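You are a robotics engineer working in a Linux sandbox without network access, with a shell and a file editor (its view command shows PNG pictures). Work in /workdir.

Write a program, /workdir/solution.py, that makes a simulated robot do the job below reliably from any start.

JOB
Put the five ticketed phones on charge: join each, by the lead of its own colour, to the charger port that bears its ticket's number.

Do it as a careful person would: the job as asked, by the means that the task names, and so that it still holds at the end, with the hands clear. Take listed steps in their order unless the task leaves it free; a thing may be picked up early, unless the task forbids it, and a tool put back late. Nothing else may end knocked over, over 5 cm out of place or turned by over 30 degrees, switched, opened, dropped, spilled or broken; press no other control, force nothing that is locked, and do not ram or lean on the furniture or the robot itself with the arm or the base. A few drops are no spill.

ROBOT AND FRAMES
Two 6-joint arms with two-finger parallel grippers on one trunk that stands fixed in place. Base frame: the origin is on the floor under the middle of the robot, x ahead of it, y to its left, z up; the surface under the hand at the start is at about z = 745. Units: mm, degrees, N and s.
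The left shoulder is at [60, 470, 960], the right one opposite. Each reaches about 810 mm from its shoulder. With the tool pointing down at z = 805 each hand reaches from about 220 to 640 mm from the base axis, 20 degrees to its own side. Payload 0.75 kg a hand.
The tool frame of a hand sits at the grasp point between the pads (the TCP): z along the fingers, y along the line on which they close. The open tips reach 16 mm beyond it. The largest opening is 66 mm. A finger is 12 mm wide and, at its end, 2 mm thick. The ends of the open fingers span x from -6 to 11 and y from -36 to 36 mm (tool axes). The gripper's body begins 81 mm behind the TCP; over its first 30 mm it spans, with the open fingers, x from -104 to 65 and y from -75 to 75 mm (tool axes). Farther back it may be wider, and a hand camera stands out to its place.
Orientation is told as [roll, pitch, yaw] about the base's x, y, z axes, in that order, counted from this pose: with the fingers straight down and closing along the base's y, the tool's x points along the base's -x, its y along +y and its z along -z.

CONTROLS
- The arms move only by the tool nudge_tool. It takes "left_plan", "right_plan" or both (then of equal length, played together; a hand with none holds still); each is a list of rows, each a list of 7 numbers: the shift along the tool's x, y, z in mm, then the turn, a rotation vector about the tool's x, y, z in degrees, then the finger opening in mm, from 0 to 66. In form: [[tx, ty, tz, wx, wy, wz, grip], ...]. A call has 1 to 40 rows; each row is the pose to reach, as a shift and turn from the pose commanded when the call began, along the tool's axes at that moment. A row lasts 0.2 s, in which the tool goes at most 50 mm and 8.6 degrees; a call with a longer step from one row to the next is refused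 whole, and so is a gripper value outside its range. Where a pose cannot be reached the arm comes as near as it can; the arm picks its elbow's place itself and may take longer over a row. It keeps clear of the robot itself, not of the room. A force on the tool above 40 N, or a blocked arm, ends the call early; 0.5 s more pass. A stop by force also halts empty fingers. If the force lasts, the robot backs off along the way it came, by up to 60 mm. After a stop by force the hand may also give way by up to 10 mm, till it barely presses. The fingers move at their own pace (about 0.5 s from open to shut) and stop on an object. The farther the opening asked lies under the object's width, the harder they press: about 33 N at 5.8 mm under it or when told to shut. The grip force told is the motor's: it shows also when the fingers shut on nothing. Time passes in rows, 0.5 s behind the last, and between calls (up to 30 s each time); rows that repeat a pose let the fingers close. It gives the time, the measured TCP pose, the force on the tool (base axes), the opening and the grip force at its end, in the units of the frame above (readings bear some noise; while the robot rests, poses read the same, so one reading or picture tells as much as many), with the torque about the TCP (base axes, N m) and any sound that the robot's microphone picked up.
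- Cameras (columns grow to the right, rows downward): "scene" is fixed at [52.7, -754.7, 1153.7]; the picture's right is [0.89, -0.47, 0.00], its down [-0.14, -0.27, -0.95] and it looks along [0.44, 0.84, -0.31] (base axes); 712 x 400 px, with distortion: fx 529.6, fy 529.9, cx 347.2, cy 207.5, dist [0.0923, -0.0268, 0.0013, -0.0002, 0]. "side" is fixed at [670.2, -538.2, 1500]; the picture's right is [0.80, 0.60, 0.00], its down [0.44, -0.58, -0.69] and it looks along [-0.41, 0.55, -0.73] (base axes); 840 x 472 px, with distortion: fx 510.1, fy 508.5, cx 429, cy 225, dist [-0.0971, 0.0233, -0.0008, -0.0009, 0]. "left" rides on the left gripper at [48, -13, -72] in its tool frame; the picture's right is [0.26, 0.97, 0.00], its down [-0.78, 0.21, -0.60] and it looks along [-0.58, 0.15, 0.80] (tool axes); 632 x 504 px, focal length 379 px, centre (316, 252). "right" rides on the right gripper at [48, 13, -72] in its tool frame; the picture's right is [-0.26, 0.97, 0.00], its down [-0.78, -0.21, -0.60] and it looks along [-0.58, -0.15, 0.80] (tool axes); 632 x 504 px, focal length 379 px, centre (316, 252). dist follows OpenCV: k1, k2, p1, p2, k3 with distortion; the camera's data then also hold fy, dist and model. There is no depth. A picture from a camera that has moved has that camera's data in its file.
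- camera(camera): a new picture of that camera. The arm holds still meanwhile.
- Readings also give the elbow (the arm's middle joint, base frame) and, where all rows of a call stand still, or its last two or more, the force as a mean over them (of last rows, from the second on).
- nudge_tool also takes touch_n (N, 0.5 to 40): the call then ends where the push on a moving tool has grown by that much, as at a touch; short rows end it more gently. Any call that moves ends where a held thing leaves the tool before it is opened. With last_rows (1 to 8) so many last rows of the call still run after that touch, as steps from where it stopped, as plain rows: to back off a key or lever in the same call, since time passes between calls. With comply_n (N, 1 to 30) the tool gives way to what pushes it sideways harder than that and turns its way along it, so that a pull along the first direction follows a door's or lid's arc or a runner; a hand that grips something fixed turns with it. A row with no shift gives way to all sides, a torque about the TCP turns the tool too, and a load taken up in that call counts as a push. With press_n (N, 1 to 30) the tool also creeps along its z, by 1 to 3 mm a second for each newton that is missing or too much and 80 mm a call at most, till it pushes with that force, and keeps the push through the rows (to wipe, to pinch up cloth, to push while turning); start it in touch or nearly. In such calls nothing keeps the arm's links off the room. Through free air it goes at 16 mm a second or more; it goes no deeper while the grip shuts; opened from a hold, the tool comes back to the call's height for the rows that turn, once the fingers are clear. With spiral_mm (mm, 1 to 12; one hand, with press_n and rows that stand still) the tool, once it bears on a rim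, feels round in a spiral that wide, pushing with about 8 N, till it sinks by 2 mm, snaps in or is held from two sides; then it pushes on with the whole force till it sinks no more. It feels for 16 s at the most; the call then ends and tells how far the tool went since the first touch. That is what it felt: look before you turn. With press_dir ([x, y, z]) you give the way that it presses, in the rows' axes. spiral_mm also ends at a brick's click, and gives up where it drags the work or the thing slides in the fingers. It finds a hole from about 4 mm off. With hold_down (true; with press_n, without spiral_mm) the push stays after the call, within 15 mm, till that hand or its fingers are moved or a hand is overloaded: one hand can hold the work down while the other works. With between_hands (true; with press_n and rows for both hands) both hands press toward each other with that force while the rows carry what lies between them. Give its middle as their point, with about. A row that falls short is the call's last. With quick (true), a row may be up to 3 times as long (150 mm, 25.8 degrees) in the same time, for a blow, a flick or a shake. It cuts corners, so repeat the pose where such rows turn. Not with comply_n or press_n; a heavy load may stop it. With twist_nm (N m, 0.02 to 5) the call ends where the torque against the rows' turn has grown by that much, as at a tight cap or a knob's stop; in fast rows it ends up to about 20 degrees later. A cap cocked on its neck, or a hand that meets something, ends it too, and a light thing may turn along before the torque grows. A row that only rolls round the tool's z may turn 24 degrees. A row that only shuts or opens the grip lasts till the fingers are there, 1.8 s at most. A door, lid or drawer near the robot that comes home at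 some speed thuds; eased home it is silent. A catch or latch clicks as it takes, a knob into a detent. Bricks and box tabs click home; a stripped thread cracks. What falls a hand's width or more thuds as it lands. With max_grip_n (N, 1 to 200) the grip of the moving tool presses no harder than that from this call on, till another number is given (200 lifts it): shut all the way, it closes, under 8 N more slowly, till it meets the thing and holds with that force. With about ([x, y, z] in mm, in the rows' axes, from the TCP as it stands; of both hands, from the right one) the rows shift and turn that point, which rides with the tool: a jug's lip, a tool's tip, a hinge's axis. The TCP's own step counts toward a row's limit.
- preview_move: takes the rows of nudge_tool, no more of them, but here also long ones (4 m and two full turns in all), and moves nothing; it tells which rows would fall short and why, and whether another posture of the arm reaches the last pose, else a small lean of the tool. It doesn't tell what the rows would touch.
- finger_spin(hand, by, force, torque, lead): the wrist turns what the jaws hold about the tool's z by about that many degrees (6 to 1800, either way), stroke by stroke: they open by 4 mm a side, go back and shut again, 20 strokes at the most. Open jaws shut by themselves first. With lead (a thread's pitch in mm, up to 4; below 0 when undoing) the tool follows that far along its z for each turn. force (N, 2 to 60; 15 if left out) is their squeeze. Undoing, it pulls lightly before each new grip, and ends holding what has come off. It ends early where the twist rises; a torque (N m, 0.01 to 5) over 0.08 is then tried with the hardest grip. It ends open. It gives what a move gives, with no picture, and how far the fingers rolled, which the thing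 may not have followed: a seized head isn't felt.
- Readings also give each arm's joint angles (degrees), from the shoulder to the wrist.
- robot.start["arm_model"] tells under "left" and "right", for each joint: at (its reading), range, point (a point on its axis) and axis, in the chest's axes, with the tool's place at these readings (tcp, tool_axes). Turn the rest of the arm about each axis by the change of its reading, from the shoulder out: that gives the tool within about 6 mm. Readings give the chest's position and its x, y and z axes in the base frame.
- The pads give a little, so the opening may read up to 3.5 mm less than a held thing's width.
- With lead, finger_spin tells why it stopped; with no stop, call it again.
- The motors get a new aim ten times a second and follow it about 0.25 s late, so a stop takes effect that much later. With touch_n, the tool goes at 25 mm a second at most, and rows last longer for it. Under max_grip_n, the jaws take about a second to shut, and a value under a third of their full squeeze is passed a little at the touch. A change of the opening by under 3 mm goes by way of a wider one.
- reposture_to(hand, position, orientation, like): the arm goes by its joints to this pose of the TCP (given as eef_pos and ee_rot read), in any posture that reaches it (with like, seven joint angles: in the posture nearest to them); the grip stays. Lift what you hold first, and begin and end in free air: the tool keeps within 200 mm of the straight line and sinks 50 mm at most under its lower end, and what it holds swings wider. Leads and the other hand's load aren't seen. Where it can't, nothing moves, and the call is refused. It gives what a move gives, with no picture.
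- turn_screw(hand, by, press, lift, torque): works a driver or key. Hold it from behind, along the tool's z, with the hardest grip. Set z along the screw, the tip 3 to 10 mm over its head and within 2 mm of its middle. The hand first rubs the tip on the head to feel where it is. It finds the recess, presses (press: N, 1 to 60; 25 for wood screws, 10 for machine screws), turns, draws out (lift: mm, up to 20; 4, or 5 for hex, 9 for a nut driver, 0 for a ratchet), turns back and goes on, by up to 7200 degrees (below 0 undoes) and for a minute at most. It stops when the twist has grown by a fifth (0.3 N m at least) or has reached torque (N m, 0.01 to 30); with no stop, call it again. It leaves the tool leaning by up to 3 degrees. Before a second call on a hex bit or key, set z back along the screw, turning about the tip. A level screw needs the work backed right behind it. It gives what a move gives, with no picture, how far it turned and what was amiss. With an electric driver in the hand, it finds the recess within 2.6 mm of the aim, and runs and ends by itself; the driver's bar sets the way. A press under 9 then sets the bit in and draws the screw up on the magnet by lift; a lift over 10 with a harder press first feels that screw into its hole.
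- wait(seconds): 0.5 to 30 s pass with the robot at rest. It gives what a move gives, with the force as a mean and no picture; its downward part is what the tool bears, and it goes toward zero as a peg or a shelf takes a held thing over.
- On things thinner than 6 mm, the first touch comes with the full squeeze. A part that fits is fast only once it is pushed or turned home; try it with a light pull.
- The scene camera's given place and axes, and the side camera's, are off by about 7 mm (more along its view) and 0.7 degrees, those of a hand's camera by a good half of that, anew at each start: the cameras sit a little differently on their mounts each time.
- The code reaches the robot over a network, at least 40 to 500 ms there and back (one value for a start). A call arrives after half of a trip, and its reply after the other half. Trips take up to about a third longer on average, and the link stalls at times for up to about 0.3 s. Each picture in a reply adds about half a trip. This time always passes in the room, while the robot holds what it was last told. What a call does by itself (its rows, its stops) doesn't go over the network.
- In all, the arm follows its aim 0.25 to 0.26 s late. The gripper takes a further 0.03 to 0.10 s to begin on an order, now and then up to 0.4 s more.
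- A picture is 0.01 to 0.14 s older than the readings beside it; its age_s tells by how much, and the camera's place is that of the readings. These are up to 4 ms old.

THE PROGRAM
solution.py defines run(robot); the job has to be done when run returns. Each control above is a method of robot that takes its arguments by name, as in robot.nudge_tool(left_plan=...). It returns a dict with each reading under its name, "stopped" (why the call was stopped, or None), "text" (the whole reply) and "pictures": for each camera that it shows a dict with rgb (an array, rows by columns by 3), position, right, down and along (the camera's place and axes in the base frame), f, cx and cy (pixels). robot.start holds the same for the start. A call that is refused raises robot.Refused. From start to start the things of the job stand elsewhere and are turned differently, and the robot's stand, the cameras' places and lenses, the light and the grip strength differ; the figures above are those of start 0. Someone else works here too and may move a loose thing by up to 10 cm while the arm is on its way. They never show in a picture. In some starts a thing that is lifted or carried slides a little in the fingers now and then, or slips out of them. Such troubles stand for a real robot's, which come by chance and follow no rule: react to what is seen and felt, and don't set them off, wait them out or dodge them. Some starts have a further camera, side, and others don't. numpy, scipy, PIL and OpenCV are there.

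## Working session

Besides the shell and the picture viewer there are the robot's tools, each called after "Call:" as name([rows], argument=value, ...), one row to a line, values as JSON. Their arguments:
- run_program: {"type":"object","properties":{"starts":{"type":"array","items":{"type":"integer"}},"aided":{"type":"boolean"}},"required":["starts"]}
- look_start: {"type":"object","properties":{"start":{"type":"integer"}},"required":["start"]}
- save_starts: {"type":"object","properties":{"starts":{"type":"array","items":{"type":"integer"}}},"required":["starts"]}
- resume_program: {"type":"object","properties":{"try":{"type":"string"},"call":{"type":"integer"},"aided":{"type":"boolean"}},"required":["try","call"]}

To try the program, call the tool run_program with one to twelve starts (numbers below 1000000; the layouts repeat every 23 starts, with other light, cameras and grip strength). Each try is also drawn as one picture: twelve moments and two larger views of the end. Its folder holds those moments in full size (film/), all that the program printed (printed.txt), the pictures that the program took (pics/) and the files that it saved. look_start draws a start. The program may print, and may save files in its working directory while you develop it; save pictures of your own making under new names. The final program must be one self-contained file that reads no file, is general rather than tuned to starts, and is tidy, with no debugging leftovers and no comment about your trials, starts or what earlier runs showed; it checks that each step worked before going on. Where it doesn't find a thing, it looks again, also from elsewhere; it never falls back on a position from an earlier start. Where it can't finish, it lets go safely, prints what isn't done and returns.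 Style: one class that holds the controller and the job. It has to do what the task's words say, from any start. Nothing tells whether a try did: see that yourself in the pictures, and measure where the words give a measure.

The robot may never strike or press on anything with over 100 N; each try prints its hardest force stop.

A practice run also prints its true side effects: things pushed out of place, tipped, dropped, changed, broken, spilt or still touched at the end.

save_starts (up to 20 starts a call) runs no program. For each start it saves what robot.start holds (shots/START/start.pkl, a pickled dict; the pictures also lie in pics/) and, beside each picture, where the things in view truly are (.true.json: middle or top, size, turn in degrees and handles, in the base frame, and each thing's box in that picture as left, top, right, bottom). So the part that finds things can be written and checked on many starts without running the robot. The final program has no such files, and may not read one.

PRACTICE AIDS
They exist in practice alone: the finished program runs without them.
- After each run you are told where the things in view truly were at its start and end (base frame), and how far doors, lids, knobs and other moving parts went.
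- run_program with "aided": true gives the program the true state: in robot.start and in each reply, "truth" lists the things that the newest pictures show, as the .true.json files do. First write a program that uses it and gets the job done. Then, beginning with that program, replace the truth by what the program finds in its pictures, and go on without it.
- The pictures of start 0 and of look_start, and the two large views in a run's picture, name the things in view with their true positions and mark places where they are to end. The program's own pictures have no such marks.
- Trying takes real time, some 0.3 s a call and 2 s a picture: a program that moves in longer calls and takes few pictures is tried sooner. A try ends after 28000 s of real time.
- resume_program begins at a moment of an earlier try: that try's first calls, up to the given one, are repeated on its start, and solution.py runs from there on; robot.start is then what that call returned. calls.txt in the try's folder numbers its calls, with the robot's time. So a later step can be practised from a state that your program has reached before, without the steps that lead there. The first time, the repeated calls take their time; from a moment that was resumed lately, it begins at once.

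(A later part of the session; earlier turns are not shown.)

Call:
run_program(starts=[11,12,13,14,15,16,17,18,19,20,21,22], aided=true)

```text
start 11: the program ran to its end; ended at 1069 s after 603 calls; force stops 0; side effects: none; picture: runs/018_start11/film.png
truly, at the start (base frame, mm): red lead middle [308.0, 61.0, 747.0]; large red plug middle [430.0, 21.0, 749.0], turned -120.0 degrees; small red plug middle [404.0, -24.0, 749.0], turned -120.0 degrees; yellow lead middle [345.0, -309.0, 747.0]; large yellow plug middle [443.0, -224.0, 749.0], turned -61.0 degrees; small yellow plug middle [468.0, -270.0, 749.0], turned -61.0 degrees; blue lead middle [331.0, 281.0, 748.0]; large blue plug middle [457.0, 316.0, 749.0], turned -85.0 degrees; small blue plug middle [458.0, 264.0, 749.0], turned -85.0 degrees; green lead middle [284.0, 206.0, 748.0]; large green plug middle [407.0, 210.0, 749.0], turned -101.0 degrees; small green plug middle [409.0, 159.0, 749.0], turned -100.0 degrees; purple lead middle [348.0, -61.0, 747.0]; large purple plug middle [473.0, -93.0, 749.0], turned -116.0 degrees; small purple plug middle [450.0, -140.0, 749.0], turned -116.0 degrees; blue phone middle [600.0, -75.0, 785.0], turned -90.0 degrees
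truly, at the end (base frame, mm): red lead middle [432.0, 142.0, 763.0]; large red plug middle [516.0, 24.0, 785.0], turned -92.0 degrees; small red plug middle [515.0, 273.0, 784.0], turned -84.0 degrees; yellow lead middle [403.0, 176.0, 763.0]; large yellow plug middle [516.0, 117.0, 785.0], turned -90.0 degrees; small yellow plug middle [516.0, 184.0, 784.0], turned -89.0 degrees; blue lead middle [445.0, -8.0, 778.0]; large blue plug middle [516.0, -7.0, 785.0], turned -88.0 degrees; small blue plug middle [515.0, -75.0, 785.0], turned -93.0 degrees; green lead middle [408.0, -47.0, 764.0]; large green plug middle [516.0, 85.0, 785.0], turned -88.0 degrees; small green plug middle [516.0, -165.0, 785.0], turned -91.0 degrees; purple lead middle [419.0, -98.0, 763.0]; large purple plug middle [516.0, 54.0, 785.0], turned -89.0 degrees; small purple plug middle [516.0, -254.0, 784.0], turned -94.0 degrees; stained battery middle [390.0, -480.0, 761.0], turned -90.0 degrees
Setback with the large plug for bay 2: the fingers did not close on it alone

start 12: the program ran to its end; ended at 2219 s after 1056 calls; force stops 0; side effects: ch blue lead b is still touched; ch blue lead is still touched; picture: runs/018_start12/film.png
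truly, at the start (base frame, mm): red lead middle [347.0, -48.0, 747.0]; large red plug middle [466.0, 0.0, 749.0], turned -80.0 degrees; small red plug middle [476.0, -51.0, 749.0], turned -80.0 degrees; yellow lead middle [349.0, -353.0, 747.0]; large yellow plug middle [451.0, -272.0, 749.0], turned -63.0 degrees; small yellow plug middle [474.0, -319.0, 749.0], turned -63.0 degrees; blue lead middle [327.0, 217.0, 748.0]; large blue plug middle [428.0, 294.0, 749.0], turned -70.0 degrees; small blue plug middle [454.0, 249.0, 749.0], turned -67.0 degrees; green lead middle [318.0, 171.0, 748.0]; large green plug middle [446.0, 151.0, 749.0], turned -110.0 degrees; small green plug middle [427.0, 103.0, 749.0], turned -110.0 degrees; purple lead middle [343.0, -156.0, 747.0]; large purple plug middle [471.0, -134.0, 749.0], turned -92.0 degrees; small purple plug middle [469.0, -186.0, 749.0], turned -92.0 degrees; yellow phone middle [600.0, 135.0, 785.0], turned -90.0 degrees
truly, at the end (base frame, mm): red lead middle [429.0, 93.0, 764.0]; large red plug middle [516.0, -26.0, 785.0], turned -91.0 degrees; small red plug middle [516.0, 224.0, 785.0], turned -85.0 degrees; yellow lead middle [399.0, 87.0, 765.0]; large yellow plug middle [516.0, 67.0, 785.0], turned -92.0 degrees; small yellow plug middle [515.0, 134.0, 785.0], turned -89.0 degrees; blue lead middle [421.0, -220.0, 780.0]; large blue plug middle [516.0, -58.0, 785.0], turned -87.0 degrees; small blue plug middle [404.0, -357.0, 790.0], turned 143.0 degrees; green lead middle [418.0, -120.0, 762.0]; large green plug middle [516.0, 35.0, 785.0], turned -85.0 degrees; small green plug middle [515.0, -216.0, 784.0], turned -86.0 degrees; purple lead middle [429.0, -157.0, 771.0]; large purple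 plug middle [516.0, 5.0, 785.0], turned -88.0 degrees; small purple plug middle [515.0, -304.0, 785.0], turned -92.0 degrees; stained battery middle [390.0, -530.0, 761.0], turned -90.0 degrees
Setback with the small plug for bay 2: something else came up with it
Setback with the small plug for bay 3: it is not held as it should be
Setback with the small plug for bay 3: the fingers did not close on it alone
Setback with the small plug for bay 3: something else came up with it
Setback with the small plug for bay 3: something else came up with it

start 13: the program ran to its end; ended at 1066 s after 548 calls; force stops 0; side effects: none; picture: runs/018_start13/film.png
truly, at the start (base frame, mm): red lead middle [287.0, -28.0, 747.0]; large red plug middle [410.0, 10.0, 749.0], turned -84.0 degrees; small red plug middle [415.0, -41.0, 749.0], turned -84.0 degrees; yellow lead middle [359.0, -286.0, 747.0]; large yellow plug middle [441.0, -186.0, 749.0], turned -51.0 degrees; small yellow plug middle [474.0, -227.0, 749.0], turned -51.0 degrees; blue lead middle [271.0, 198.0, 747.0]; large blue plug middle [385.0, 260.0, 749.0], turned -73.0 degrees; small blue plug middle [399.0, 210.0, 749.0], turned -73.0 degrees; green lead middle [271.0, 107.0, 747.0]; large green plug middle [394.0, 145.0, 749.0], turned -84.0 degrees; small green plug middle [399.0, 93.0, 749.0], turned -84.0 degrees; purple lead middle [334.0, -127.0, 747.0]; large purple plug middle [456.0, -84.0, 749.0], turned -82.0 degrees; small purple plug middle [463.0, -135.0, 749.0], turned -82.0 degrees; yellow phone middle [600.0, 185.0, 785.0], turned -90.0 degrees
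truly, at the end (base frame, mm): red lead middle [435.0, 138.0, 770.0]; large red plug middle [516.0, 24.0, 784.0], turned -90.0 degrees; small red plug middle [517.0, 274.0, 785.0], turned -89.0 degrees; yellow lead middle [399.0, 146.0, 763.0]; large yellow plug middle [516.0, 117.0, 785.0], turned -90.0 degrees; small yellow plug middle [516.0, 184.0, 785.0], turned -88.0 degrees; blue lead middle [391.0, -50.0, 762.0]; large blue plug middle [515.0, -8.0, 784.0], turned -88.0 degrees; small blue plug middle [515.0, -75.0, 784.0], turned -92.0 degrees; green lead middle [419.0, -6.0, 764.0]; large green plug middle [516.0, 86.0, 785.0], turned -91.0 degrees; small green plug middle [516.0, -163.0, 784.0], turned -95.0 degrees; purple lead middle [418.0, -101.0, 763.0]; large purple plug middle [516.0, 54.0, 785.0], turned -89.0 degrees; small purple plug middle [516.0, -254.0, 784.0], turned -92.0 degrees; stained battery middle [390.0, -480.0, 761.0], turned -90.0 degrees

start 14: the program ran to its end; ended at 1084 s after 613 calls; force stops 0; side effects: none; picture: runs/018_start14/film.png
truly, at the start (base frame, mm): red lead middle [295.0, -5.0, 747.0]; large red plug middle [424.0, 9.0, 749.0], turned -96.0 degrees; small red plug middle [418.0, -43.0, 749.0], turned -96.0 degrees; yellow lead middle [295.0, -313.0, 747.0]; large yellow plug middle [386.0, -221.0, 749.0], turned -56.0 degrees; small yellow plug middle [415.0, -264.0, 749.0], turned -56.0 degrees; blue lead middle [281.0, 351.0, 747.0]; large blue plug middle [407.0, 320.0, 749.0], turned -115.0 degrees; small blue plug middle [384.0, 273.0, 749.0], turned -115.0 degrees; green lead middle [318.0, 243.0, 747.0]; large green plug middle [444.0, 218.0, 749.0], turned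 -113.0 degrees; small green plug middle [424.0, 170.0, 749.0], turned -113.0 degrees; purple lead middle [326.0, -104.0, 747.0]; large purple plug middle [453.0, -129.0, 749.0], turned -113.0 degrees; small purple plug middle [433.0, -177.0, 749.0], turned -113.0 degrees; blue phone middle [600.0, -75.0, 785.0], turned -90.0 degrees
truly, at the end (base frame, mm): red lead middle [422.0, 133.0, 773.0]; large red plug middle [516.0, 24.0, 785.0], turned -90.0 degrees; small red plug middle [516.0, 274.0, 785.0], turned -89.0 degrees; yellow lead middle [406.0, 114.0, 765.0]; large yellow plug middle [515.0, 117.0, 785.0], turned -88.0 degrees; small yellow plug middle [516.0, 185.0, 785.0], turned -89.0 degrees; blue lead middle [405.0, 3.0, 762.0]; large blue plug middle [516.0, -7.0, 785.0], turned -92.0 degrees; small blue plug middle [515.0, -75.0, 785.0], turned -91.0 degrees; green lead middle [407.0, -30.0, 763.0]; large green plug middle [516.0, 86.0, 785.0], turned -89.0 degrees; small green plug middle [516.0, -164.0, 785.0], turned -92.0 degrees; purple lead middle [418.0, -99.0, 765.0]; large purple plug middle [516.0, 55.0, 785.0], turned -90.0 degrees; small purple plug middle [516.0, -254.0, 785.0], turned -93.0 degrees; stained battery middle [390.0, -480.0, 761.0], turned -90.0 degrees

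start 15: the program ran to its end; ended at 1619 s after 885 calls; force stops 0; side effects: none; picture: runs/018_start15/film.png
truly, at the start (base frame, mm): red lead middle [311.0, 44.0, 747.0]; large red plug middle [410.0, 127.0, 749.0], turned -61.0 degrees; small red plug middle [433.0, 81.0, 749.0], turned -65.0 degrees; yellow lead middle [336.0, -78.0, 749.0]; large yellow plug middle [462.0, -110.0, 749.0], turned -121.0 degrees; small yellow plug middle [437.0, -157.0, 749.0], turned -111.0 degrees; blue lead middle [312.0, 369.0, 747.0]; large blue plug middle [439.0, 397.0, 749.0], turned -89.0 degrees; small blue plug middle [439.0, 345.0, 749.0], turned -89.0 degrees; green lead middle [296.0, 257.0, 747.0]; large green plug middle [425.0, 265.0, 749.0], turned -98.0 degrees; small green plug middle [417.0, 214.0, 749.0], turned -98.0 degrees; purple lead middle [314.0, -65.0, 748.0]; large purple plug middle [422.0, 2.0, 749.0], turned -71.0 degrees; small purple plug middle [443.0, -44.0, 749.0], turned -75.0 degrees; green phone middle [600.0, -65.0, 785.0], turned -90.0 degrees
truly, at the end (base frame, mm): red lead middle [427.0, 226.0, 767.0]; large red plug middle [516.0, 124.0, 785.0], turned -89.0 degrees; small red plug middle [516.0, 374.0, 784.0], turned -88.0 degrees; yellow lead middle [442.0, 168.0, 770.0]; large yellow plug middle [516.0, 216.0, 785.0], turned -86.0 degrees; small yellow plug middle [515.0, 282.0, 785.0], turned -79.0 degrees; blue lead middle [391.0, 55.0, 763.0]; large blue plug middle [516.0, 93.0, 785.0], turned -90.0 degrees; small blue plug middle [516.0, 25.0, 785.0], turned -90.0 degrees; green lead middle [409.0, 62.0, 759.0]; large green plug middle [517.0, 186.0, 785.0], turned -90.0 degrees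; small green plug middle [515.0, -65.0, 785.0], turned -91.0 degrees; purple lead middle [457.0, 1.0, 768.0]; large purple plug middle [515.0, 154.0, 785.0], turned -89.0 degrees; small purple plug middle [516.0, -155.0, 785.0], turned 88.0 degrees; stained battery middle [390.0, -380.0, 761.0], turned -90.0 degrees
Setback with the small plug for bay 1: it no longer lies where it lay

start 16: the program ran to its end; ended at 2226 s after 1034 calls; force stops 0; side effects: none; picture: runs/018_start16/film.png
truly, at the start (base frame, mm): red lead middle [307.0, 34.0, 747.0]; large red plug middle [436.0, 34.0, 749.0], turned -102.0 degrees; small red plug middle [425.0, -17.0, 749.0], turned -102.0 degrees; yellow lead middle [324.0, -169.0, 748.0]; large yellow plug middle [444.0, -212.0, 749.0], turned -118.0 degrees; small yellow plug middle [420.0, -259.0, 749.0], turned -121.0 degrees; blue lead middle [348.0, 356.0, 747.0]; large blue plug middle [477.0, 366.0, 749.0], turned -98.0 degrees; small blue plug middle [470.0, 314.0, 749.0], turned -98.0 degrees; green lead middle [349.0, 155.0, 747.0]; large green plug middle [457.0, 227.0, 749.0], turned -68.0 degrees; small green plug middle [476.0, 179.0, 749.0], turned -68.0 degrees; purple lead middle [295.0, -83.0, 748.0]; large purple plug middle [431.0, -76.0, 749.0], turned -97.0 degrees; small purple plug middle [408.0, -127.0, 749.0], turned -93.0 degrees; green phone middle [600.0, -165.0, 785.0], turned -90.0 degrees
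truly, at the end (base frame, mm): red lead middle [462.0, 117.0, 766.0]; large red plug middle [515.0, 25.0, 784.0], turned -93.0 degrees; small red plug middle [516.0, 274.0, 785.0], turned -88.0 degrees; yellow lead middle [438.0, 71.0, 766.0]; large yellow plug middle [516.0, 117.0, 784.0], turned -90.0 degrees; small yellow plug middle [515.0, 181.0, 785.0], turned -75.0 degrees; blue lead middle [342.0, 176.0, 747.0]; large blue plug middle [468.0, 347.0, 749.0], turned -33.0 degrees; small blue plug middle [333.0, -29.0, 749.0], turned -169.0 degrees; green lead middle [474.0, -79.0, 778.0]; large green plug middle [516.0, 86.0, 785.0], turned -89.0 degrees; small green plug middle [508.0, -206.0, 754.0], turned -100.0 degrees; purple lead middle [398.0, -159.0, 768.0]; large purple plug middle [385.0, -87.0, 749.0], turned -133.0 degrees; small purple plug middle [516.0, -255.0, 785.0], turned 89.0 degrees; stained battery middle [390.0, -480.0, 761.0], turned -90.0 degrees
Setback with the large plug for bay 1: something else came up with it
Setback with the small plug for bay 2: no hand reaches it
Setback with the small plug for bay 2: no hand reaches it
Setback with the small plug for bay 2: no hand reaches it
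Setback with the small plug for bay 2: no hand reaches it
Setback with the small plug for bay 2: no hand reaches it
Setback with the small plug for bay 2: no hand reaches it
Setback with the small plug for bay 2: no hand reaches it
Setback with the small plug for bay 2: no hand reaches it
Setback with the large plug for bay 2: it was not found
Setback with the large plug for bay 1: the fingers came down on something
Setback with the large plug for bay 1: something else came up with it
Setback with the large plug for bay 1: the fingers came down on something

start 17: the program ran to its end; ended at 1214 s after 670 calls; force stops 0; side effects: none; picture: runs/018_start17/film.png
truly, at the start (base frame, mm): red lead middle [343.0, 37.0, 748.0]; large red plug middle [473.0, 42.0, 749.0], turned -100.0 degrees; small red plug middle [462.0, -9.0, 749.0], turned -98.0 degrees; yellow lead middle [332.0, -292.0, 747.0]; large yellow plug middle [458.0, -261.0, 749.0], turned -88.0 degrees; small yellow plug middle [460.0, -313.0, 749.0], turned -88.0 degrees; blue lead middle [377.0, 368.0, 747.0]; large blue plug middle [507.0, 363.0, 749.0], turned -104.0 degrees; small blue plug middle [494.0, 313.0, 749.0], turned -104.0 degrees; green lead middle [309.0, 81.0, 748.0]; large green plug middle [406.0, 166.0, 749.0], turned -58.0 degrees; small green plug middle [431.0, 121.0, 749.0], turned -65.0 degrees; purple lead middle [354.0, -158.0, 747.0]; large purple plug middle [464.0, -90.0, 749.0], turned -70.0 degrees; small purple plug middle [482.0, -140.0, 749.0], turned -70.0 degrees; green phone middle [600.0, -165.0, 785.0], turned -90.0 degrees
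truly, at the end (base frame, mm): red lead middle [431.0, 116.0, 767.0]; large red plug middle [515.0, 24.0, 785.0], turned -91.0 degrees; small red plug middle [516.0, 274.0, 784.0], turned 93.0 degrees; yellow lead middle [403.0, 174.0, 763.0]; large yellow plug middle [516.0, 117.0, 785.0], turned -90.0 degrees; small yellow plug middle [516.0, 185.0, 784.0], turned -89.0 degrees; blue lead middle [391.0, -48.0, 764.0]; large blue plug middle [515.0, -7.0, 785.0], turned -89.0 degrees; small blue plug middle [516.0, -75.0, 785.0], turned -90.0 degrees; green lead middle [417.0, -10.0, 764.0]; large green plug middle [516.0, 86.0, 785.0], turned -90.0 degrees; small green plug middle [515.0, -165.0, 785.0], turned -93.0 degrees; purple lead middle [419.0, -100.0, 764.0]; large purple plug middle [516.0, 55.0, 785.0], turned -89.0 degrees; small purple plug middle [516.0, -254.0, 785.0], turned -91.0 degrees; stained battery middle [390.0, -480.0, 761.0], turned -90.0 degrees

start 18: the program ran to its end; ended at 1137 s after 648 calls; force stops 0; side effects: none; picture: runs/018_start18/film.png
truly, at the start (base frame, mm): red lead middle [326.0, 166.0, 747.0]; large red plug middle [452.0, 137.0, 749.0], turned -116.0 degrees; small red plug middle [429.0, 90.0, 749.0], turned -116.0 degrees; yellow lead middle [344.0, -211.0, 747.0]; large yellow plug middle [470.0, -181.0, 749.0], turned -88.0 degrees; small yellow plug middle [472.0, -233.0, 749.0], turned -88.0 degrees; blue lead middle [338.0, 353.0, 747.0]; large blue plug middle [462.0, 388.0, 749.0], turned -83.0 degrees; small blue plug middle [467.0, 336.0, 749.0], turned -83.0 degrees; green lead middle [339.0, 252.0, 747.0]; large green plug middle [469.0, 251.0, 749.0], turned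 -102.0 degrees; small green plug middle [457.0, 200.0, 749.0], turned -104.0 degrees; purple lead middle [352.0, -64.0, 747.0]; large purple plug middle [456.0, 13.0, 749.0], turned -65.0 degrees; small purple plug middle [478.0, -35.0, 749.0], turned -65.0 degrees; red phone middle [600.0, 325.0, 785.0], turned -90.0 degrees
truly, at the end (base frame, mm): red lead middle [425.0, 194.0, 774.0]; large red plug middle [516.0, 74.0, 785.0], turned -92.0 degrees; small red plug middle [515.0, 324.0, 784.0], turned -86.0 degrees; yellow lead middle [401.0, 177.0, 764.0]; large yellow plug middle [516.0, 167.0, 785.0], turned -90.0 degrees; small yellow plug middle [516.0, 234.0, 785.0], turned -88.0 degrees; blue lead middle [391.0, 5.0, 764.0]; large blue plug middle [516.0, 43.0, 785.0], turned -90.0 degrees; small blue plug middle [515.0, -25.0, 785.0], turned -90.0 degrees; green lead middle [407.0, 16.0, 762.0]; large green plug middle [516.0, 136.0, 785.0], turned -89.0 degrees; small green plug middle [516.0, -115.0, 785.0], turned -90.0 degrees; purple lead middle [418.0, -49.0, 764.0]; large purple plug middle [516.0, 104.0, 785.0], turned -89.0 degrees; small purple plug middle [515.0, -204.0, 784.0], turned -93.0 degrees; stained battery middle [390.0, -430.0, 761.0], turned -90.0 degrees

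start 19: the program ran to its end; ended at 1085 s after 662 calls; force stops 0; side effects: none; picture: runs/018_start19/film.png
truly, at the start (base frame, mm): red lead middle [332.0, 43.0, 749.0]; large red plug middle [459.0, 65.0, 749.0], turned -89.0 degrees; small red plug middle [458.0, 18.0, 749.0], turned -93.0 degrees; yellow lead middle [285.0, -248.0, 747.0]; large yellow plug middle [394.0, -179.0, 749.0], turned -69.0 degrees; small yellow plug middle [413.0, -227.0, 749.0], turned -69.0 degrees; blue lead middle [322.0, 264.0, 747.0]; large blue plug middle [426.0, 340.0, 749.0], turned -66.0 degrees; small blue plug middle [448.0, 293.0, 749.0], turned -66.0 degrees; green lead middle [337.0, 126.0, 748.0]; large green plug middle [445.0, 200.0, 749.0], turned -63.0 degrees; small green plug middle [463.0, 150.0, 749.0], turned -66.0 degrees; purple lead middle [318.0, -6.0, 748.0]; large purple plug middle [440.0, -39.0, 749.0], turned -117.0 degrees; small purple plug middle [420.0, -89.0, 749.0], turned -111.0 degrees; blue phone middle [600.0, -75.0, 785.0], turned -90.0 degrees
truly, at the end (base frame, mm): red lead middle [450.0, 101.0, 774.0]; large red plug middle [515.0, 23.0, 785.0], turned -84.0 degrees; small red plug middle [515.0, 270.0, 785.0], turned -71.0 degrees; yellow lead middle [397.0, 144.0, 768.0]; large yellow plug middle [515.0, 117.0, 785.0], turned -90.0 degrees; small yellow plug middle [515.0, 184.0, 785.0], turned -87.0 degrees; blue lead middle [391.0, -47.0, 768.0]; large blue plug middle [516.0, -7.0, 785.0], turned -88.0 degrees; small blue plug middle [515.0, -75.0, 785.0], turned -92.0 degrees; green lead middle [447.0, -5.0, 766.0]; large green plug middle [515.0, 86.0, 785.0], turned -91.0 degrees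; small green plug middle [516.0, -165.0, 785.0], turned -92.0 degrees; purple lead middle [460.0, -64.0, 778.0]; large purple plug middle [516.0, 55.0, 785.0], turned -89.0 degrees; small purple plug middle [515.0, -253.0, 785.0], turned -94.0 degrees; stained battery middle [390.0, -480.0, 761.0], turned -90.0 degrees
Setback with the small plug for bay 2: the left hand was stopped: stopped in row 9 (left hand): the held thing left the tool; the commanded pose is now the measured one
Setback with the large plug for bay 2: the fingers came down on something
Setback with the large plug for bay 2: the fingers came down on something

start 20: the program ran to its end; ended at 1148 s after 553 calls; force stops 0; side effects: none; picture: runs/018_start20/film.png
truly, at the start (base frame, mm): red lead middle [325.0, 12.0, 747.0]; large red plug middle [452.0, 5.0, 750.0], turned -105.0 degrees; small red plug middle [443.0, -47.0, 749.0], turned -102.0 degrees; yellow lead middle [283.0, -288.0, 747.0]; large yellow plug middle [411.0, -265.0, 749.0], turned -91.0 degrees; small yellow plug middle [409.0, -317.0, 749.0], turned -91.0 degrees; blue lead middle [271.0, 152.0, 747.0]; large blue plug middle [363.0, 243.0, 749.0], turned -57.0 degrees; small blue plug middle [391.0, 200.0, 749.0], turned -57.0 degrees; green lead middle [350.0, 20.0, 749.0]; large green plug middle [459.0, 92.0, 749.0], turned -68.0 degrees; small green plug middle [475.0, 43.0, 749.0], turned -71.0 degrees; purple lead middle [357.0, -111.0, 747.0]; large purple plug middle [486.0, -119.0, 749.0], turned -105.0 degrees; small purple plug middle [473.0, -169.0, 749.0], turned -105.0 degrees; green phone middle [600.0, -215.0, 785.0], turned -90.0 degrees
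truly, at the end (base frame, mm): red lead middle [429.0, 66.0, 764.0]; large red plug middle [515.0, -26.0, 784.0], turned -90.0 degrees; small red plug middle [515.0, 222.0, 785.0], turned -78.0 degrees; yellow lead middle [399.0, 91.0, 764.0]; large yellow plug middle [516.0, 67.0, 785.0], turned -90.0 degrees; small yellow plug middle [516.0, 136.0, 785.0], turned -90.0 degrees; blue lead middle [391.0, -96.0, 763.0]; large blue plug middle [516.0, -56.0, 785.0], turned -92.0 degrees; small blue plug middle [515.0, -125.0, 785.0], turned -91.0 degrees; green lead middle [432.0, -46.0, 765.0]; large green plug middle [516.0, 37.0, 785.0], turned -94.0 degrees; small green plug middle [515.0, -213.0, 785.0], turned -94.0 degrees; purple lead middle [419.0, -147.0, 763.0]; large purple plug middle [516.0, 5.0, 785.0], turned -89.0 degrees; small purple plug middle [516.0, -304.0, 785.0], turned -91.0 degrees; stained battery middle [390.0, -530.0, 761.0], turned -90.0 degrees

start 21: the program ran to its end; ended at 1843 s after 942 calls; force stops 0; side effects: none; picture: runs/018_start21/film.png
truly, at the start (base frame, mm): red lead middle [291.0, 108.0, 747.0]; large red plug middle [416.0, 79.0, 749.0], turned -115.0 degrees; small red plug middle [395.0, 32.0, 749.0], turned -115.0 degrees; yellow lead middle [346.0, -285.0, 747.0]; large yellow plug middle [474.0, -267.0, 749.0], turned -93.0 degrees; small yellow plug middle [471.0, -319.0, 749.0], turned -93.0 degrees; blue lead middle [309.0, 331.0, 747.0]; large blue plug middle [431.0, 289.0, 749.0], turned -121.0 degrees; small blue plug middle [405.0, 245.0, 749.0], turned -121.0 degrees; green lead middle [359.0, 198.0, 747.0]; large green plug middle [484.0, 230.0, 749.0], turned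 -87.0 degrees; small green plug middle [487.0, 178.0, 749.0], turned -87.0 degrees; purple lead middle [313.0, -55.0, 747.0]; large purple plug middle [435.0, -100.0, 749.0], turned -122.0 degrees; small purple plug middle [407.0, -144.0, 749.0], turned -122.0 degrees; yellow phone middle [600.0, 185.0, 785.0], turned -90.0 degrees
truly, at the end (base frame, mm): red lead middle [426.0, 147.0, 766.0]; large red plug middle [516.0, 24.0, 785.0], turned -92.0 degrees; small red plug middle [515.0, 274.0, 784.0], turned -86.0 degrees; yellow lead middle [420.0, 153.0, 788.0]; large yellow plug middle [515.0, 118.0, 785.0], turned -95.0 degrees; small yellow plug middle [515.0, 185.0, 785.0], turned 89.0 degrees; blue lead middle [393.0, -44.0, 760.0]; large blue plug middle [516.0, -7.0, 785.0], turned -90.0 degrees; small blue plug middle [516.0, -75.0, 784.0], turned -90.0 degrees; green lead middle [406.0, -32.0, 765.0]; large green plug middle [516.0, 85.0, 785.0], turned -89.0 degrees; small green plug middle [515.0, -164.0, 785.0], turned -92.0 degrees; purple lead middle [418.0, -94.0, 765.0]; large purple plug middle [516.0, 55.0, 785.0], turned -88.0 degrees; small purple plug middle [516.0, -253.0, 784.0], turned -95.0 degrees; stained battery middle [390.0, -480.0, 761.0], turned -90.0 degrees
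Setback with the small plug for bay 4: the fingers did not close on it alone
Setback with the small plug for bay 4: it is not held as it should be

start 22: the program ran to its end; ended at 2211 s after 946 calls; force stops 0; side effects: none; picture: runs/018_start22/film.png
truly, at the start (base frame, mm): red lead middle [307.0, 34.0, 747.0]; large red plug middle [436.0, 33.0, 749.0], turned -102.0 degrees; small red plug middle [425.0, -17.0, 749.0], turned -102.0 degrees; yellow lead middle [279.0, -270.0, 747.0]; large yellow plug middle [396.0, -214.0, 749.0], turned -76.0 degrees; small yellow plug middle [408.0, -265.0, 749.0], turned -76.0 degrees; blue lead middle [363.0, 386.0, 747.0]; large blue plug middle [491.0, 365.0, 749.0], turned -111.0 degrees; small blue plug middle [473.0, 317.0, 749.0], turned -111.0 degrees; green lead middle [327.0, 209.0, 747.0]; large green plug middle [456.0, 210.0, 749.0], turned -101.0 degrees; small green plug middle [446.0, 159.0, 749.0], turned -101.0 degrees; purple lead middle [335.0, -160.0, 747.0]; large purple plug middle [446.0, -93.0, 749.0], turned -71.0 degrees; small purple plug middle [463.0, -142.0, 749.0], turned -71.0 degrees; green phone middle [600.0, -165.0, 785.0], turned -90.0 degrees
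truly, at the end (base frame, mm): red lead middle [425.0, 144.0, 775.0]; large red plug middle [516.0, 25.0, 785.0], turned -94.0 degrees; small red plug middle [515.0, 274.0, 785.0], turned -84.0 degrees; yellow lead middle [401.0, 129.0, 764.0]; large yellow plug middle [516.0, 117.0, 785.0], turned -92.0 degrees; small yellow plug middle [515.0, 184.0, 785.0], turned -88.0 degrees; blue lead middle [386.0, -27.0, 756.0]; large blue plug middle [516.0, -7.0, 785.0], turned -90.0 degrees; small blue plug middle [506.0, -52.0, 749.0], turned -83.0 degrees; green lead middle [408.0, -36.0, 762.0]; large green plug middle [515.0, 85.0, 785.0], turned -84.0 degrees; small green plug middle [516.0, -164.0, 785.0], turned -90.0 degrees; purple lead middle [432.0, -98.0, 772.0]; large purple plug middle [446.0, 10.0, 761.0], turned -82.0 degrees; small purple plug middle [515.0, -254.0, 785.0], turned -92.0 degrees; stained battery middle [390.0, -480.0, 761.0], turned -90.0 degrees
Setback with the large plug for bay 1: the fingers came down on something
Setback with the large plug for bay 1: something else came up with it
Setback with the large plug for bay 1: no hand reaches it
Setback with the large plug for bay 1: no hand reaches it
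Setback with the large plug for bay 1: no hand reaches it
Setback with the large plug for bay 1: no hand reaches it
Setback with the large plug for bay 1: no hand reaches it
Setback with the large plug for bay 1: no hand reaches it
Setback with the large plug for bay 1: no hand reaches it
Setback with the large plug for bay 1: no hand reaches it
Setback with the large plug for bay 1: no hand reaches it
Setback with the large plug for bay 1: no hand reaches it
Setback with the large plug for bay 1: no hand reaches it
Setback with the large plug for bay 1: no hand reaches it
Setback with the large plug for bay 1: no hand reaches it
Setback with the large plug for bay 1: no hand reaches it
Setback with the large plug for bay 1: no hand reaches it
Setback with the large plug for bay 1: no hand reaches it
Setback with the large plug for bay 1: no hand reaches it
Setback with the large plug for bay 1: no hand reaches it
Setback with the large plug for bay 1: no hand reaches it
Setback with the large plug for bay 1: no hand reaches it
Setback with the large plug for bay 1: no hand reaches it
Setback with the large plug for bay 1: no hand reaches it
Setback with the large plug for bay 1: no hand reaches it
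Setback with the large plug for bay 1: no hand reaches it
Setback with the large plug for bay 1: no hand reaches it
```

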